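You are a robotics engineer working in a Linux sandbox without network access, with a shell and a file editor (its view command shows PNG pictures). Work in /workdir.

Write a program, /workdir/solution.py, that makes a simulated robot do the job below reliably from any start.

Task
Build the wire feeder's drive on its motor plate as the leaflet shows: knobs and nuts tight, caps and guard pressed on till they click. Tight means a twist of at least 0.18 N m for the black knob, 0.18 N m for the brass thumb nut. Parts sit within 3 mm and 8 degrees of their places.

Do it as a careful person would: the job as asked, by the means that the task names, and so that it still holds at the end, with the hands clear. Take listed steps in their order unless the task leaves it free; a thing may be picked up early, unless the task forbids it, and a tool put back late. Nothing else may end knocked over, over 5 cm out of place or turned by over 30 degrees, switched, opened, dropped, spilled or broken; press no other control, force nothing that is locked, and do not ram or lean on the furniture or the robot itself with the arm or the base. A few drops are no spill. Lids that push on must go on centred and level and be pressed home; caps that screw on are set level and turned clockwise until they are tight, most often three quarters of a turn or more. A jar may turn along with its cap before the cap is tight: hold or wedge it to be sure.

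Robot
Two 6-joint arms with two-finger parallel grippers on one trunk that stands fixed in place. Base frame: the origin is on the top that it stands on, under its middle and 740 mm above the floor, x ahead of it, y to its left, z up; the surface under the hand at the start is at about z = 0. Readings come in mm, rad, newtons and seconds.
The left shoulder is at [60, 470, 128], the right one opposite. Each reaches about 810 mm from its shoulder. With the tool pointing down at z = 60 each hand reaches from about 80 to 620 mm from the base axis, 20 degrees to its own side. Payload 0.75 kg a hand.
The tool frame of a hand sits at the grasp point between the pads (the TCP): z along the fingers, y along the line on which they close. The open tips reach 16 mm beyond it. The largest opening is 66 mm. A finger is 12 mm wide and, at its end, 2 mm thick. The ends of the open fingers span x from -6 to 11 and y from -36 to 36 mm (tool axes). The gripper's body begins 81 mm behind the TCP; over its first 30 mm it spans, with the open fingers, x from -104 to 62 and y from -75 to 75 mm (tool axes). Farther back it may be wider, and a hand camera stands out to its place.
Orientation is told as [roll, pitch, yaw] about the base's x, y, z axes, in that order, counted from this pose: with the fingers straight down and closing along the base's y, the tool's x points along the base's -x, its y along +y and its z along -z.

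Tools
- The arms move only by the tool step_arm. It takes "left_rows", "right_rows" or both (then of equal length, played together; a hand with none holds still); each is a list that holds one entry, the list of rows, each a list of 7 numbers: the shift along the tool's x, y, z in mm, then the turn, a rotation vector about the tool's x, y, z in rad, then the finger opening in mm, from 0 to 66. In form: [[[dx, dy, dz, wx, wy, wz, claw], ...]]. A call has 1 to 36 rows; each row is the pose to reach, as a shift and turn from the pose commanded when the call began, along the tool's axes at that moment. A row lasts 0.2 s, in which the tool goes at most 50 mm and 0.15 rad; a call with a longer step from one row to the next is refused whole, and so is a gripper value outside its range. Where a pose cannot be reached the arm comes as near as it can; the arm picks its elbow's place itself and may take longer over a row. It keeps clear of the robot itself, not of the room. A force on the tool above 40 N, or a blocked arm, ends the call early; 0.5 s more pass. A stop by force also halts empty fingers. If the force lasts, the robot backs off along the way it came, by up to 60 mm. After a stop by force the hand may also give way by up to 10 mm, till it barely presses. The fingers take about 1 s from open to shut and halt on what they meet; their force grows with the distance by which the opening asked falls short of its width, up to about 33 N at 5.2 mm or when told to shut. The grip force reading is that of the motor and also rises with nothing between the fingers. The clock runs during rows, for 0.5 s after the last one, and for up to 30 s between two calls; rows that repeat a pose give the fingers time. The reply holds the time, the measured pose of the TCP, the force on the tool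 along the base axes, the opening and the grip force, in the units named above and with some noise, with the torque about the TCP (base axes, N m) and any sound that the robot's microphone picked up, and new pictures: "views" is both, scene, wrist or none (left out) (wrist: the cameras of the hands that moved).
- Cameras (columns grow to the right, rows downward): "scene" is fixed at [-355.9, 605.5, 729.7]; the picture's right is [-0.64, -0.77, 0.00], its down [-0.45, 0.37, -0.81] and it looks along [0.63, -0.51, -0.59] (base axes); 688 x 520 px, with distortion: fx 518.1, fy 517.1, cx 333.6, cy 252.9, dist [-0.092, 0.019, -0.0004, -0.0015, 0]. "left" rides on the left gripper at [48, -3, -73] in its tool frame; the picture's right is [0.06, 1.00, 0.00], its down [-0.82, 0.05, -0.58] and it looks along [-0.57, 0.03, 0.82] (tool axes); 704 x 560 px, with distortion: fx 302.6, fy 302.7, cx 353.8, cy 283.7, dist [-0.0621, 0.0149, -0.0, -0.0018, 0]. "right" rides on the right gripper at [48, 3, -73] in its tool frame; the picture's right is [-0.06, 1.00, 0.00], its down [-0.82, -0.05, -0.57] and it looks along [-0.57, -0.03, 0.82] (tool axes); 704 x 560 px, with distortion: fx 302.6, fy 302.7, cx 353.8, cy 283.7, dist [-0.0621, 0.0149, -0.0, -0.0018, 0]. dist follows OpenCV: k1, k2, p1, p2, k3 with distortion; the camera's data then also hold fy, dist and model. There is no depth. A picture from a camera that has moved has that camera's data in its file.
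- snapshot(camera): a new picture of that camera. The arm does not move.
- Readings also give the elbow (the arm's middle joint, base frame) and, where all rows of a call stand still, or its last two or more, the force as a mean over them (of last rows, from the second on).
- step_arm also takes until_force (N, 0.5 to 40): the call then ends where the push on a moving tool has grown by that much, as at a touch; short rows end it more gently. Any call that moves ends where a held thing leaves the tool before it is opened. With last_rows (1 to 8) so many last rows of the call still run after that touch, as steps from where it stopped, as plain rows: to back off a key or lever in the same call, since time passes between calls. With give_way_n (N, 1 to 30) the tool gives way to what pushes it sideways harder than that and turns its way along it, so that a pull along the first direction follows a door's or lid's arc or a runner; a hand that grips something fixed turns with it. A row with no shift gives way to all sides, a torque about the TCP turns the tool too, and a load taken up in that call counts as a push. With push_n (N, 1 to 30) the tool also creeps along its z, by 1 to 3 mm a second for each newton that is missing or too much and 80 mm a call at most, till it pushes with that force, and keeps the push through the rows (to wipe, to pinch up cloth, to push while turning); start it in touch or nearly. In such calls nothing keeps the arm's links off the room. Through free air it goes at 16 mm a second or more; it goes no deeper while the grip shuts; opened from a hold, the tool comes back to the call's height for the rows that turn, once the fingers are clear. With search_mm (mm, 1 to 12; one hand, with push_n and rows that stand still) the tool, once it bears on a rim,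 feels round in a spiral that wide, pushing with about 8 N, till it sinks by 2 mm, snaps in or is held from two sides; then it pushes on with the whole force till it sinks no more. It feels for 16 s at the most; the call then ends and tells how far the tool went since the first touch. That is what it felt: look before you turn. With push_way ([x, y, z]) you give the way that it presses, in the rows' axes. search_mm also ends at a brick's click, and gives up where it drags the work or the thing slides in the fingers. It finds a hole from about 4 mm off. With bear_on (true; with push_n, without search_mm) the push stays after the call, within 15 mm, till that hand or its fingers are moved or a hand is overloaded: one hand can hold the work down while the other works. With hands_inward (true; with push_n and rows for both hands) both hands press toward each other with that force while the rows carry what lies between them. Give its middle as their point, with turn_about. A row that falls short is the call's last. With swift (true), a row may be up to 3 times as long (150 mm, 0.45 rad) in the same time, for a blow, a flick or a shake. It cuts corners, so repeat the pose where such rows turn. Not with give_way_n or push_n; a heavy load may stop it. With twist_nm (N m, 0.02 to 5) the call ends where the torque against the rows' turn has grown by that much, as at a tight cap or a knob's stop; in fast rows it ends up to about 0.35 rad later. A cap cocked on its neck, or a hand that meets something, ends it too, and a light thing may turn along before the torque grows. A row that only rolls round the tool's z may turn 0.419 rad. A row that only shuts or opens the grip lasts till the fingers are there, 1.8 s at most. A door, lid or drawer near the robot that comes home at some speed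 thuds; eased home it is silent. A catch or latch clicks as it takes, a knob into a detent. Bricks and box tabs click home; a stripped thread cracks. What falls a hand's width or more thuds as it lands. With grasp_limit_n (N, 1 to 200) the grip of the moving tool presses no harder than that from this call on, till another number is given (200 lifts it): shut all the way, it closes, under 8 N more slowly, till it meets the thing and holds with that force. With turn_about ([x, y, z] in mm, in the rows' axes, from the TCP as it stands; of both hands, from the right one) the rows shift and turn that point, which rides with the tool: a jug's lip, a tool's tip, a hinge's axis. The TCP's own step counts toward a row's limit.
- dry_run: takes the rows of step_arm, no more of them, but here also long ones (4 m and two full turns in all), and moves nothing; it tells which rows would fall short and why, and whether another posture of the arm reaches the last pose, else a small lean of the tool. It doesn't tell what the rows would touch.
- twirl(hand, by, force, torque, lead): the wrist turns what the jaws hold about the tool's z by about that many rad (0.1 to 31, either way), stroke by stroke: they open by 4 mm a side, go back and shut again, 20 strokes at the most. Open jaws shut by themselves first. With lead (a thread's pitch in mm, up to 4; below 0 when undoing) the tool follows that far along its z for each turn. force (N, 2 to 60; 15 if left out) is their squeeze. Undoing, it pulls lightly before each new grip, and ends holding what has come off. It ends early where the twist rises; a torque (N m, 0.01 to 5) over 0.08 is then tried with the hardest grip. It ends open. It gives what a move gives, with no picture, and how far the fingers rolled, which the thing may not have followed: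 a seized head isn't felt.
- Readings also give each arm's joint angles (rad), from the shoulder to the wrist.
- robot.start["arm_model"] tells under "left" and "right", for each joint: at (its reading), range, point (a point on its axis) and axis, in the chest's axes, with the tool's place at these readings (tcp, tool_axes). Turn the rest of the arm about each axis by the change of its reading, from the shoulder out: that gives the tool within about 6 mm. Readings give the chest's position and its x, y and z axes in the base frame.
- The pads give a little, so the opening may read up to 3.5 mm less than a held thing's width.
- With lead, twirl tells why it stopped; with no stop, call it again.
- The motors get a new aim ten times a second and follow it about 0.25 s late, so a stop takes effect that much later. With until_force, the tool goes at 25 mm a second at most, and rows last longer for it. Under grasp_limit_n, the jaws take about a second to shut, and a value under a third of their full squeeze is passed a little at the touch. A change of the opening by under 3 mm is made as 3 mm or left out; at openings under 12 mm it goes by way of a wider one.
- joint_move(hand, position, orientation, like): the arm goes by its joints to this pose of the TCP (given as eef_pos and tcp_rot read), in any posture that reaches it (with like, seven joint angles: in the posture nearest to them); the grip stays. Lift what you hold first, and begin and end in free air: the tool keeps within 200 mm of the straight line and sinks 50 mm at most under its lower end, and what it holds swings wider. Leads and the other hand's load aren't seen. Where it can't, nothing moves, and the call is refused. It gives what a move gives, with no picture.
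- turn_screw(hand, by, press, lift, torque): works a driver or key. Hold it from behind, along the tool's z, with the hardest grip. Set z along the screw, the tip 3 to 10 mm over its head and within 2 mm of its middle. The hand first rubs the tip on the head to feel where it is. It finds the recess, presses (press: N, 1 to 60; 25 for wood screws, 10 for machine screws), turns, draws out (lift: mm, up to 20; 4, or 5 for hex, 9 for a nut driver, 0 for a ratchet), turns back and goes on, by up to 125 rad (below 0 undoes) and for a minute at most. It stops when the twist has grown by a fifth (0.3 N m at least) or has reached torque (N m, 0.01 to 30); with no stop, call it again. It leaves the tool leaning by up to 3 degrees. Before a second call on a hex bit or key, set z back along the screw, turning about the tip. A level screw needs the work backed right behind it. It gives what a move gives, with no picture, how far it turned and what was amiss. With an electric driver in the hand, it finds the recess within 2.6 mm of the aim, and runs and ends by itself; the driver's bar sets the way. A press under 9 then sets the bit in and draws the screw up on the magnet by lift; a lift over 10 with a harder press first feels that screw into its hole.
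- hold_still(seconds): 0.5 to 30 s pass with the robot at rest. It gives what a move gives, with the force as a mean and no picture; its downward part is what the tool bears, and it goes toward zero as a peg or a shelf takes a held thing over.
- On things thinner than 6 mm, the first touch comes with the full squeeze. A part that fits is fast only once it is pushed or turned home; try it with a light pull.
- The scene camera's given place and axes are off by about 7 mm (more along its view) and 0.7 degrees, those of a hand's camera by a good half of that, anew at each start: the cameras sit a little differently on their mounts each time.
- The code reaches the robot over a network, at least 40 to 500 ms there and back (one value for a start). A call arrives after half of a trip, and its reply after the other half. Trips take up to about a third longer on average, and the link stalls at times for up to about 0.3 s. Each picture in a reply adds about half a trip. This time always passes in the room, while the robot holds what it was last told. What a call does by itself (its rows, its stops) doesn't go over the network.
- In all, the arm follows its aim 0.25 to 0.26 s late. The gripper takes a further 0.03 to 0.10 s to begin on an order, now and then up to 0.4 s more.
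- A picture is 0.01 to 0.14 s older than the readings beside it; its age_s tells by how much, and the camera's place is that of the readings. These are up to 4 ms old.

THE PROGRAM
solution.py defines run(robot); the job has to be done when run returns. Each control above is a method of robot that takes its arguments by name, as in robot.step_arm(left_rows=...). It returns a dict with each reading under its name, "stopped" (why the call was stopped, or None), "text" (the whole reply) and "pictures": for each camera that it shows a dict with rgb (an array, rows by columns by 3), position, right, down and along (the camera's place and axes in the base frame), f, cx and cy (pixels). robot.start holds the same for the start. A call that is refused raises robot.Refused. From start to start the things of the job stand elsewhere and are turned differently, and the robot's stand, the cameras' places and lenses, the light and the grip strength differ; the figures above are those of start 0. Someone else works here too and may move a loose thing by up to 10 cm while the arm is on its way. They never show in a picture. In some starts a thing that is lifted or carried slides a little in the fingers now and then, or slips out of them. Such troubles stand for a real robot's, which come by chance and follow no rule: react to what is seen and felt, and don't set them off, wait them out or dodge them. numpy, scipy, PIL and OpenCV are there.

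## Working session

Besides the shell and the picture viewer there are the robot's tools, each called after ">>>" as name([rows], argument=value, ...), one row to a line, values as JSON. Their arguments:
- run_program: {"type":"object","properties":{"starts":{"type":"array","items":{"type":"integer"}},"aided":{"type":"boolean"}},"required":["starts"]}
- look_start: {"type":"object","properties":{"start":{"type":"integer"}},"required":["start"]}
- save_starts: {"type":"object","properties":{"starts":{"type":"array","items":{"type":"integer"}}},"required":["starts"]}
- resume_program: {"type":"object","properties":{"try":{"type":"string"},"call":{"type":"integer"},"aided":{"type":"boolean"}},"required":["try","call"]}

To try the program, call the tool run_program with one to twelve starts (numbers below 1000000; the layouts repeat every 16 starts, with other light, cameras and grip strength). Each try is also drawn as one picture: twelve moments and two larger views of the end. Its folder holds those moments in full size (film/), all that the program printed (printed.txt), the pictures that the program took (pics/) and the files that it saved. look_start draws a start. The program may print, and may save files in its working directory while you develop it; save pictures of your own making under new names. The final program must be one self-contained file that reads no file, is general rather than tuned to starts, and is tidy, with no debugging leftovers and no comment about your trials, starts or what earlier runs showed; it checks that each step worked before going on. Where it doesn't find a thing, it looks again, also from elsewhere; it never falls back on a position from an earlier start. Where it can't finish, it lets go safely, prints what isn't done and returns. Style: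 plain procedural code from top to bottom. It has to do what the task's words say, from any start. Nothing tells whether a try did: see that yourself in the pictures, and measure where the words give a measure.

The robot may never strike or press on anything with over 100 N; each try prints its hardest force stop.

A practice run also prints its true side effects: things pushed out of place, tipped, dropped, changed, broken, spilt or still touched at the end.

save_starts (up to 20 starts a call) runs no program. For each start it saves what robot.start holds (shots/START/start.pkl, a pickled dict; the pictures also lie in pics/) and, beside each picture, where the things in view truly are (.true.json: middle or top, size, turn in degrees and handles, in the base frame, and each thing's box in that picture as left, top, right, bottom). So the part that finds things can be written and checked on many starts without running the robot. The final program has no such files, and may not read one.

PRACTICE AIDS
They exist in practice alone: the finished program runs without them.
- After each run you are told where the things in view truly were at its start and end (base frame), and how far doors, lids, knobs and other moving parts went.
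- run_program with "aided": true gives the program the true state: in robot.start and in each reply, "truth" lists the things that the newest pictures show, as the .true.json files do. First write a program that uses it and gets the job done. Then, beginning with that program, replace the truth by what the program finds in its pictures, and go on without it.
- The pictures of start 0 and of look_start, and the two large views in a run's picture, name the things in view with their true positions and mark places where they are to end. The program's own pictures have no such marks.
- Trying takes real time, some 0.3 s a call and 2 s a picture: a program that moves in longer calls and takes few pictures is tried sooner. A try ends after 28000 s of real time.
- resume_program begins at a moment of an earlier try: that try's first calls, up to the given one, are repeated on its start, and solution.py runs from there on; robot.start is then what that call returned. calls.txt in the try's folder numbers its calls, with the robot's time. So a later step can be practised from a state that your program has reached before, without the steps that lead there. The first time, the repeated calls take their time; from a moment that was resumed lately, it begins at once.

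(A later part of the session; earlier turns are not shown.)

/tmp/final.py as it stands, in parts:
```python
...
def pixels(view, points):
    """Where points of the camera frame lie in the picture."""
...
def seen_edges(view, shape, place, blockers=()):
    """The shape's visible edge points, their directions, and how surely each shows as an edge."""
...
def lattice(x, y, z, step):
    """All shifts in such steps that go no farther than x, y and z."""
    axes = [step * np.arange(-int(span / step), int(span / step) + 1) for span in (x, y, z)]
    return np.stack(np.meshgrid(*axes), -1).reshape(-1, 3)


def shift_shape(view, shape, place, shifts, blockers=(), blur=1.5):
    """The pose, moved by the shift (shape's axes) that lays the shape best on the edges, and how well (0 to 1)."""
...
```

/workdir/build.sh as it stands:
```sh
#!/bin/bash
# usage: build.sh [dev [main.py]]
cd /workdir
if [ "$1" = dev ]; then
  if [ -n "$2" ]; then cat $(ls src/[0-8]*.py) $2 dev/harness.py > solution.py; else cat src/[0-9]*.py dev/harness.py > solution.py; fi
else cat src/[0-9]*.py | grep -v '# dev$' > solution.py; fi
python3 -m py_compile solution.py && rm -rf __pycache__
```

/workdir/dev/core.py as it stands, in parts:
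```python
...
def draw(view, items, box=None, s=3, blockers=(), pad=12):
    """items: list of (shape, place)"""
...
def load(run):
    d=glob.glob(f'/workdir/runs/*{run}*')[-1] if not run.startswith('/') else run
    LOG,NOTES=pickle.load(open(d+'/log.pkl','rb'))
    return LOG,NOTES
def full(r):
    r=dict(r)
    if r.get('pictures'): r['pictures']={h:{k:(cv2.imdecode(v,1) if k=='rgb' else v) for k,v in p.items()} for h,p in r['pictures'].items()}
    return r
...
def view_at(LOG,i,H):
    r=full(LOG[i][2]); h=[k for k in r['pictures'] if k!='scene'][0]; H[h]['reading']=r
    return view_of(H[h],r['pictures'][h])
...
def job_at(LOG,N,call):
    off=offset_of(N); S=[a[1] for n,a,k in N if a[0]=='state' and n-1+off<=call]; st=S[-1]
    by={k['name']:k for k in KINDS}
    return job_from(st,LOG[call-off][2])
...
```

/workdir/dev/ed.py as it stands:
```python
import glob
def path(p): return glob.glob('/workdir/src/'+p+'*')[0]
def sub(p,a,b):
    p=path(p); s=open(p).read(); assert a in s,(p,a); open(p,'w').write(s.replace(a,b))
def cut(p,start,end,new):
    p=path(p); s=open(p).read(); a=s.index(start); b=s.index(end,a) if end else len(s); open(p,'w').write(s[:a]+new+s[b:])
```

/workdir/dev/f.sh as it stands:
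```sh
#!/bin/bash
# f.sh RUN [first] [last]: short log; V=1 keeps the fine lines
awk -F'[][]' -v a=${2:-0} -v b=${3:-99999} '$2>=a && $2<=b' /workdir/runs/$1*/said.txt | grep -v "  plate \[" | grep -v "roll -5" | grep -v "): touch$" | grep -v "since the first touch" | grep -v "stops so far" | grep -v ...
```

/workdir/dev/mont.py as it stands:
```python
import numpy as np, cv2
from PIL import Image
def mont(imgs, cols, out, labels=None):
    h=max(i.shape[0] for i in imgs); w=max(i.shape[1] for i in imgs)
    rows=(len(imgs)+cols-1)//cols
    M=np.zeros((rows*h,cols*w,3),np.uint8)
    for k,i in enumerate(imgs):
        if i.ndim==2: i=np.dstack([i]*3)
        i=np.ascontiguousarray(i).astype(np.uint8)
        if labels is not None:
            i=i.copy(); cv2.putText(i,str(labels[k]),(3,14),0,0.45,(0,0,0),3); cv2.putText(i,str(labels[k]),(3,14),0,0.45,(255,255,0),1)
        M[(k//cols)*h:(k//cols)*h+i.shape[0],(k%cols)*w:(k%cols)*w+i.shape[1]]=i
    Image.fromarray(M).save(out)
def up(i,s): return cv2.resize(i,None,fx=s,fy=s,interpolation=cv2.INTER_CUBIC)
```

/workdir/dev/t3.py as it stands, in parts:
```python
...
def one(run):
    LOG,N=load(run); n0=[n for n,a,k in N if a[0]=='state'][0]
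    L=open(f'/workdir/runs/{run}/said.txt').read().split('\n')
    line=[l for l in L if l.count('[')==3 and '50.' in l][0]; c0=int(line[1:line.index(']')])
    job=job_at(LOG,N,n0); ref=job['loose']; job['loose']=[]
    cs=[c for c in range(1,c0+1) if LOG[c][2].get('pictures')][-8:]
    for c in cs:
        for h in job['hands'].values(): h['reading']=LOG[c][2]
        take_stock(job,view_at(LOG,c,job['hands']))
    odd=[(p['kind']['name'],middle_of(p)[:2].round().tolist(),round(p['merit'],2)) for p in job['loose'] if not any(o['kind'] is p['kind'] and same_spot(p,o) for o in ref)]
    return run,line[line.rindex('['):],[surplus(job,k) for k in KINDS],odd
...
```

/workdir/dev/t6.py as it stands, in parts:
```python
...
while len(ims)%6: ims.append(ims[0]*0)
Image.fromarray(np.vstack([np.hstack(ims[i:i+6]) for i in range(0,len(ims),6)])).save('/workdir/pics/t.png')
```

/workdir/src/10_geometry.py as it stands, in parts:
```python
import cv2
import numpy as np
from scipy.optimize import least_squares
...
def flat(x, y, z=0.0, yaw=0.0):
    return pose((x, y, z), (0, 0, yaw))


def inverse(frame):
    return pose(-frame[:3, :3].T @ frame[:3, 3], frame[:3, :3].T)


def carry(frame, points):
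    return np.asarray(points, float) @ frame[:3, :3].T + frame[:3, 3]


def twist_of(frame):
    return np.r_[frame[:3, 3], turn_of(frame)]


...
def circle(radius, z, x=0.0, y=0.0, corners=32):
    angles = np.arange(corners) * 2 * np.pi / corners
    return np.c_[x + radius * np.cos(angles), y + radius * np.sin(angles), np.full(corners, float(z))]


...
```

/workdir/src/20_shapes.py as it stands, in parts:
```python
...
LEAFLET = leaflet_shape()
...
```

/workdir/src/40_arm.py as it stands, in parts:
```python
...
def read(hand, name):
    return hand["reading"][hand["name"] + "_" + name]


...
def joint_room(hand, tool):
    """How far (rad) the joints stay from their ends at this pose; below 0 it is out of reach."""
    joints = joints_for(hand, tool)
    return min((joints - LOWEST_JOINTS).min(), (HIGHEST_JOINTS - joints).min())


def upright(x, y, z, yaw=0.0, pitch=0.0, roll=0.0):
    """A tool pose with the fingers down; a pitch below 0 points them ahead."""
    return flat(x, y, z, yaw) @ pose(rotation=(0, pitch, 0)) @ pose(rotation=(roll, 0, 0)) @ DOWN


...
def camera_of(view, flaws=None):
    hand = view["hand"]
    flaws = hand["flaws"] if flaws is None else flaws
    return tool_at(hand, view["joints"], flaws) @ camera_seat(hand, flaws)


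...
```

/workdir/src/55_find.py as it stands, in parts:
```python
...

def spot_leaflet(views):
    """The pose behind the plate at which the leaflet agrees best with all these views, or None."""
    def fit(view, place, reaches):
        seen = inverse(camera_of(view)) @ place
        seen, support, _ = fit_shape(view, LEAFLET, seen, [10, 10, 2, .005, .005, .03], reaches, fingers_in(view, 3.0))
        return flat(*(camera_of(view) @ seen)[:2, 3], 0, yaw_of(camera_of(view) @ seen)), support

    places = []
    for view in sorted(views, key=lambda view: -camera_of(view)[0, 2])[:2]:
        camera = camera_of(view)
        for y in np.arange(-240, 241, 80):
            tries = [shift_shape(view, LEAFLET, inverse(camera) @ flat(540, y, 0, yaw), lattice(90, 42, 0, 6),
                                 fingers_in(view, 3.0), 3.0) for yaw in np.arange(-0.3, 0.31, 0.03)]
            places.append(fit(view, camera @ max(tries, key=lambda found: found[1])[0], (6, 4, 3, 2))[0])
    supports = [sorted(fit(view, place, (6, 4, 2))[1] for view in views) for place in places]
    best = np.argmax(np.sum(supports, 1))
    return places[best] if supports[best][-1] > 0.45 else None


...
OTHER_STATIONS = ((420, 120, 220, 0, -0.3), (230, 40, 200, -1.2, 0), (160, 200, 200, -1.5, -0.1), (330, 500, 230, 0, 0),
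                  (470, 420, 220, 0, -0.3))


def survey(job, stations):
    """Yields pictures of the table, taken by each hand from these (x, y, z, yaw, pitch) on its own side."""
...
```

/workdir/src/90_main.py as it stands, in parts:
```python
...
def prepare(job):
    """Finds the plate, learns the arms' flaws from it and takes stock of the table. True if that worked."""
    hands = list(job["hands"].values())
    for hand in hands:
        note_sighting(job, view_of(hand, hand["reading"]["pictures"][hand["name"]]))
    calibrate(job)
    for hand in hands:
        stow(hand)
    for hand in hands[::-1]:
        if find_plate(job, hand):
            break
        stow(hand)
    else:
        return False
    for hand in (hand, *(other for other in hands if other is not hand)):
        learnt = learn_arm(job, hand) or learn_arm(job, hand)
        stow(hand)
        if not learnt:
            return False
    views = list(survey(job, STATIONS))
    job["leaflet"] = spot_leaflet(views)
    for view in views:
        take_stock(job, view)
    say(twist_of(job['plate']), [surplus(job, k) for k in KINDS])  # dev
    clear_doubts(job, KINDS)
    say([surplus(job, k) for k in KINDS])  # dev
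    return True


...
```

```bash
cd /workdir/dev && cat > t7.py <<'EOF'
from core import *
for run in sorted(d.split('/')[-1] for d in glob.glob('/workdir/runs/03[12]_*')):
    LOG,N=load(run); st=[a[1] for n,a,k in N if a[0]=='state'][0]
    print(run, int(run[-2:])%16, None if st['leaflet'] is None else twist_of(st['leaflet'])[[0,1,5]], twist_of(st['plate'])[[0,1,5]])
EOF
python3 t7.py; W=200 ./f.sh 031_start61 55 90 | head -20;  W=200 ./f.sh 031_start61 | grep -i "red cap"
```

```text
031_start47 15 [464.53 -27.45  -0.04] [ 214.65 -106.44   -0.01]
031_start48 0 [515.31  68.89   0.03] [268.92 101.64  -0.  ]
031_start49 1 [482.81  23.71  -0.  ] [217.98  52.1    0.01]
031_start50 2 [540.41 -95.59   0.01] [263.84 -99.8    0.  ]
031_start52 4 [535.68  -8.27   0.02] [265.68  -1.24  -0.01]
031_start53 5 [534.55 -98.14  -0.03] [ 267.77 -101.15   -0.01]
031_start55 7 [549.74   0.65   0.02] [266.87   0.66   0.  ]
031_start56 8 [537.93 116.04  -0.04] [267.04 101.1   -0.  ]
031_start58 10 [552.79  97.46   0.  ] [270.78  99.21  -0.  ]
031_start60 12 [497.24 -62.44   0.05] [219.28 -47.02   0.01]
031_start61 13 None [167.96 -51.91   0.  ]
031_start62 14 [537.72 110.34  -0.03] [267.3   95.54  -0.01]
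032_start64 0 [518.68  66.8    0.04] [271.41 102.11  -0.01]
032_start65 1 [480.91  22.65   0.  ] [216.62  51.73   0.01]
032_start67 3 [474.11 -71.83  -0.04] [210.31 -47.88  -0.  ]
032_start68 4 [534.22  -6.02   0.  ] [266.71  -1.19  -0.01]
032_start70 6 [533.7   80.64   0.01] [266.82 100.46  -0.01]
032_start71 7 [550.67   1.13   0.02] [267.7    0.92   0.  ]
032_start73 9 [ 530.87 -125.17   -0.  ] [266.58 -98.66  -0.  ]
032_start74 10 [550.72  97.71   0.  ] [269.68  99.3   -0.01]
032_start75 11 [536.46 103.37   0.02] [265.08  98.35  -0.01]
032_start77 13 [449.1  -64.53  -0.16] [167.51 -52.04   0.  ]
032_start78 14 [528.09 110.82  -0.04] [268.45  95.79  -0.01]
032_start79 15 [464.63 -31.3   -0.02] [ 214.35 -105.69   -0.02]
[64] [167.9 -51.9 50. 0. 0. 0. ] [0, 0, 0, 1, 0, 0, 0, 0, 0, 0, 1, 0]
[67] look_at left [311.3 355.3 13.6] ['blue inlet guide', [315.0, 358.0], 0.5]
[70] look_at right [515.2 -229.6 14.0] []
[73] look_at left [569.9 58.5 6.9] []
[76] look_at right [275.5 -343.2 16.8] ['orange gear guard', [276.0, -343.0], 0.5]
[79] look_at left [197.0 187.3 6.0] ['silver pressure roll', [194.0, 190.0], 0.7]
[81] look_at left [369.9 -10.0 7.3] ['white gear', [368.0, -6.0], 0.4]
[83] look_at left [353.6 134.5 5.5] ['yellow drive roll', [353.0, 135.0], 0.9]
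[83] [0, 0, 0, 0, 0, 0, 0, 0, 0, 0, -1, 0]
[83] direct left 0.9 0.5
[85] pick white gear left [78.0 104.0 11.0] [[78.2, 103.8, 12.3], 0.6]
[640] search red cap [0. 252. 10.]
[649] stray red cap [-1.2 251.5 7.0] [1, 0.7, 0.9, 1.7, 2, 0.7, 0.9, 1.7, 3, 0.7, 0.9, 1.7]
[651] pick red cap left [-1.2 251.5 7.0] [[-1.4, 250.3, 7.1 ], 1.0]
[685] mounted? red cap True True
[704] pick red cap right [267.9 -103.6 6.8] [[267.8, -103.8, 6.2], 0.9]
[719] pick red cap right [179.7 -219.7 7. ] [[179.3, -220.8, 6.0], 1.1]
[739] mounted? red cap True True
```

```bash
cd /workdir/dev && cat > t7.py <<'EOF'
from core import *
ims=[]
for run in ('031_start61','032_start77'):
    LOG,N=load(run); n0=[n for n,a,k in N if a[0]=='state'][0]
    L=open(f'/workdir/runs/{run}/said.txt').read().split('\n')
    line=[l for l in L if l.count('[')==3 and '50.' in l][0]; c0=int(line[1:line.index(']')])
    job=job_at(LOG,N,n0)
    cs=[c for c in range(1,c0+1) if LOG[c][2].get('pictures')][-8:]
    for c in (cs[0],cs[1],cs[4]):
        for h in job['hands'].values(): h['reading']=LOG[c][2]
        view=view_at(LOG,c,job['hands']); back=inverse(camera_of(view))
        lf=job['leaflet'] if job['leaflet'] is not None else flat(449,-64,0,-0.16)
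        im=draw(view,[(LEAFLET,back@lf)],box=(0,0,704,560),s=0.75)
        for x,y in pixels(view,carry(back@lf,seen_edges(view,LEAFLET,back@lf)[0])): cv2.circle(im,(int(x*.75),int(y*.75)),1,(255,0,255),-1)
        ims.append(im)
from PIL import Image
Image.fromarray(np.vstack([np.hstack(ims[i:i+3]) for i in range(0,len(ims),3)])).save('/workdir/pics/t.png')
EOF
python3 t7.py; ls ../shots; grep -l -i leaflet ../shots/13/*.json ../shots/13/pics/*.json 2>/dev/null
```

```text
0
1
10
11
12
13
14
15
2
3
4
5
6
7
8
9
```

View /workdir/pics/t.png

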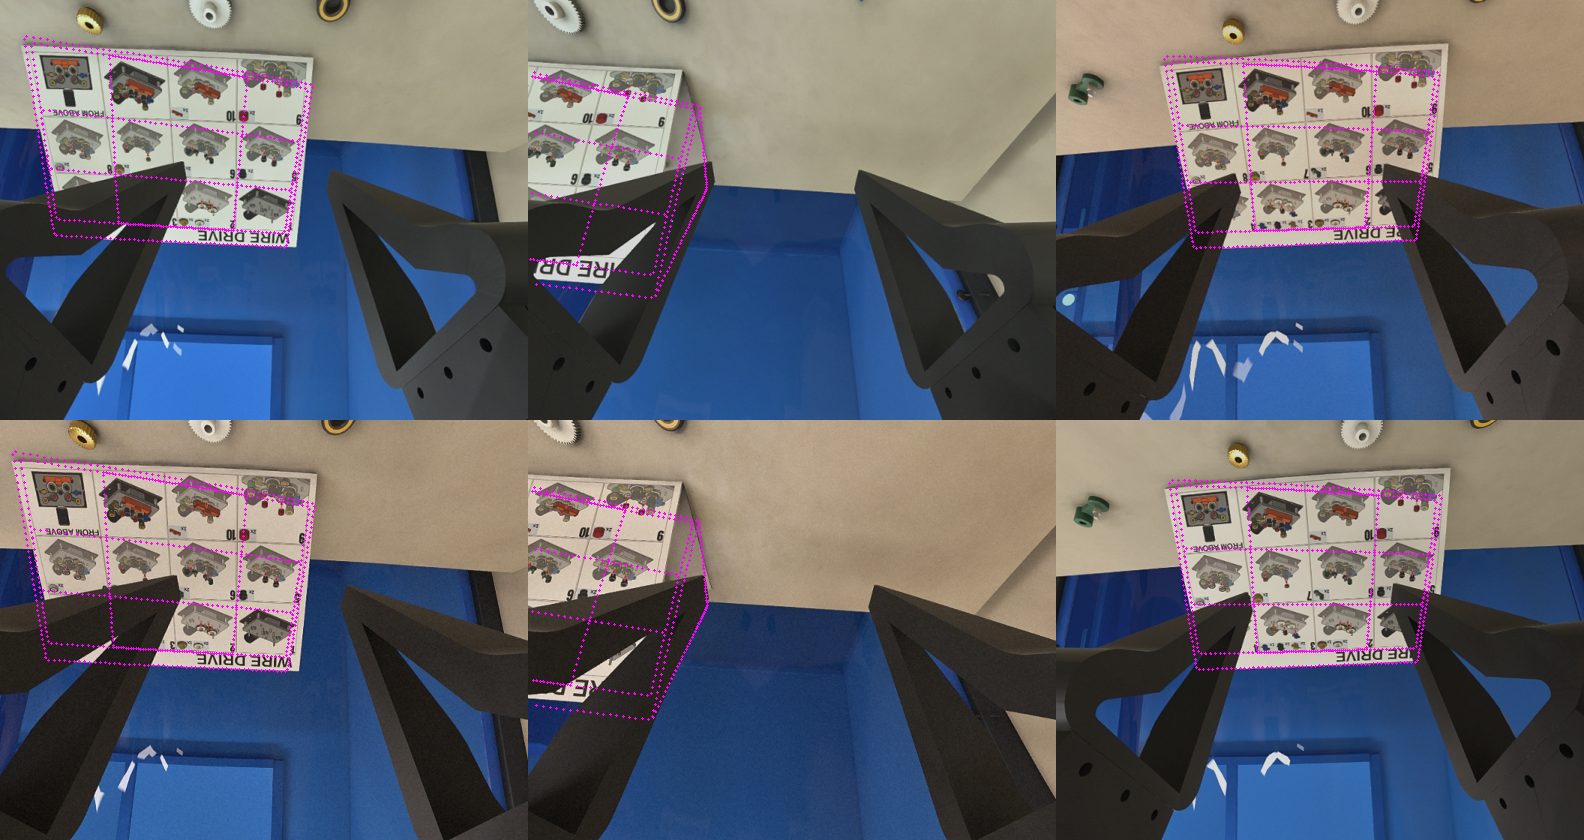

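```bash
cd /workdir/dev && cat > e1.py <<'EOF'
from ed import *
sub('55','def spot_leaflet(views):','def spot_leaflet(job, views):')
sub('55','''        for y in np.arange(-240, 241, 80):
            tries = [shift_shape(view, LEAFLET, inverse(camera) @ flat(540, y, 0, yaw), lattice(90, 42, 0, 6),
''','''        for y in np.arange(-240, 241, 80):
            tries = [shift_shape(view, LEAFLET, inverse(camera) @ flat(x, y, 0, yaw), lattice(108, 42, 0, 6),
''')
sub('55','''    places = []
    for view in sorted(views, key=lambda view: -camera_of(view)[0, 2])[:2]:''','''    x, places = job["plate"][0, 3] + 270, []
    for view in sorted(views, key=lambda view: -camera_of(view)[0, 2])[:2]:''')
sub('55','''                  (470, 420, 220, 0, -0.3))
''','''                  (470, 420, 220, 0, -0.3))
FRONT_STATIONS = ((240, 130, 300, -0.3, -0.85), (250, 230, 300, -0.5, -0.7))
''')
sub('90','''    job["leaflet"] = spot_leaflet(views)
''','''    job["leaflet"] = spot_leaflet(job, views)
    if job["leaflet"] is None:
        job["leaflet"] = spot_leaflet(job, list(survey(job, FRONT_STATIONS)))
''')
EOF
python3 e1.py; cat > t7.py <<'EOF'
from core import *
from multiprocessing import Pool
def one(run):
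    LOG,N=load(run); n0=[n for n,a,k in N if a[0]=='state'][0]
    L=open(f'/workdir/runs/{run}/said.txt').read().split('\n')
    line=[l for l in L if l.count('[')==3 and '50.' in l][0]; c0=int(line[1:line.index(']')])
    job=job_at(LOG,N,n0)
    cs=[c for c in range(1,c0+1) if LOG[c][2].get('pictures')][-8:]
    views=[view_at(LOG,c,job['hands']) for c in cs]
    t=time.time(); lf=spot_leaflet(job,views)
    room=[round(joint_room(h,upright(x,y*h['side'],z,yaw*h['side'],p)),2) for h in job['hands'].values() for x,y,z,yaw,p in FRONT_STATIONS]
    return run, *[None if l is None else twist_of(l)[[0,1,5]] for l in (job['leaflet'],lf)], round(time.time()-t), room
with Pool(2) as p:
    for r in p.imap(one,sorted(d.split('/')[-1] for d in glob.glob('/workdir/runs/03[12]_*')+glob.glob('/workdir/runs/029_start45'))): print(*r)
EOF
python3 t7.py
```

```text
029_start45 [444.66 -74.25  -0.08] [427.86 -76.5   -0.02] 4 [0.9, 1.0, 0.87, 0.97]
031_start47 [464.53 -27.45  -0.04] [465.61 -31.64  -0.01] 4 [0.87, 0.97, 0.9, 1.0]
031_start48 [515.31  68.89   0.03] [509.42  64.77   0.02] 4 [0.86, 0.96, 0.86, 0.96]
031_start49 [482.81  23.71  -0.  ] [483.17  22.98   0.01] 4 [0.89, 1.0, 0.84, 0.95]
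031_start50 [540.41 -95.59   0.01] [540.41 -95.58   0.01] 4 [0.9, 1.01, 0.88, 0.98]
031_start52 [535.68  -8.27   0.02] [535.39  -6.28   0.02] 3 [0.87, 0.97, 0.89, 1.0]
031_start53 [534.55 -98.14  -0.03] [534.09 -99.16  -0.03] 3 [0.88, 0.99, 0.88, 0.98]
031_start55 [549.74   0.65   0.02] [541.32   3.12  -0.03] 3 [0.88, 0.98, 0.86, 0.97]
031_start56 [537.93 116.04  -0.04] [539.16 114.74  -0.03] 4 [0.87, 0.97, 0.86, 0.97]
031_start58 [552.79  97.46   0.  ] [553.34  96.94  -0.01] 4 [0.87, 0.97, 0.86, 0.96]
031_start60 [497.24 -62.44   0.05] [496.23 -59.41   0.02] 4 [0.89, 0.99, 0.87, 0.97]
031_start61 None [427.22 -79.4    0.01] 4 [0.9, 1.0, 0.87, 0.97]
031_start62 [537.72 110.34  -0.03] [536.59 109.66  -0.02] 4 [0.86, 0.96, 0.89, 0.99]
032_start64 [518.68  66.8    0.04] [519.16  61.33   0.07] 4 [0.86, 0.96, 0.86, 0.97]
032_start65 [480.91  22.65   0.  ] [480.89  20.78   0.01] 4 [0.89, 0.99, 0.85, 0.95]
032_start67 [474.11 -71.83  -0.04] [474.1  -72.4   -0.04] 4 [0.91, 1.01, 0.9, 1.01]
032_start68 [534.22  -6.02   0.  ] [536.72  -5.84   0.01] 4 [0.87, 0.97, 0.89, 1.0]
032_start70 [533.7   80.64   0.01] [532.16  79.52   0.01] 4 [0.87, 0.98, 0.87, 0.97]
032_start71 [550.67   1.13   0.02] [550.05   3.8    0.01] 4 [0.89, 0.99, 0.87, 0.97]
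032_start73 [ 530.87 -125.17   -0.  ] [ 530.95 -124.93   -0.  ] 4 [0.87, 0.97, 0.86, 0.97]
032_start74 [550.72  97.71   0.  ] [550.66  97.75   0.  ] 4 [0.86, 0.97, 0.87, 0.97]
032_start75 [536.46 103.37   0.02] [536.47 105.47   0.01] 4 [0.85, 0.96, 0.91, 1.02]
032_start77 [449.1  -64.53  -0.16] [428.53 -79.11   0.  ] 4 [0.9, 1.0, 0.87, 0.97]
032_start78 [528.09 110.82  -0.04] [526.2  109.95  -0.03] 4 [0.86, 0.96, 0.88, 0.99]
032_start79 [464.63 -31.3   -0.02] [465.18 -31.75  -0.02] 4 [0.86, 0.97, 0.9, 1.0]
```

```bash
cd /workdir/dev && cat > e1.py <<'EOF'
from ed import *
sub('10','import cv2\n','''"""Builds the wire feeder's drive on its motor plate, in the order of the leaflet.

Shapes of the plate, the parts and the fingers are fitted to the edges and colours in the hand cameras' pictures.
Views of the plate first show where the hands truly are. Then each part is picked, lined up with its seat by eye,
put in by feel, screwed or pressed fast and checked. A part that has slipped or been moved is searched for and taken again.
"""
import cv2
''')
EOF
python3 e1.py; cd .. && ./build.sh dev
```

```text
(no output)
```

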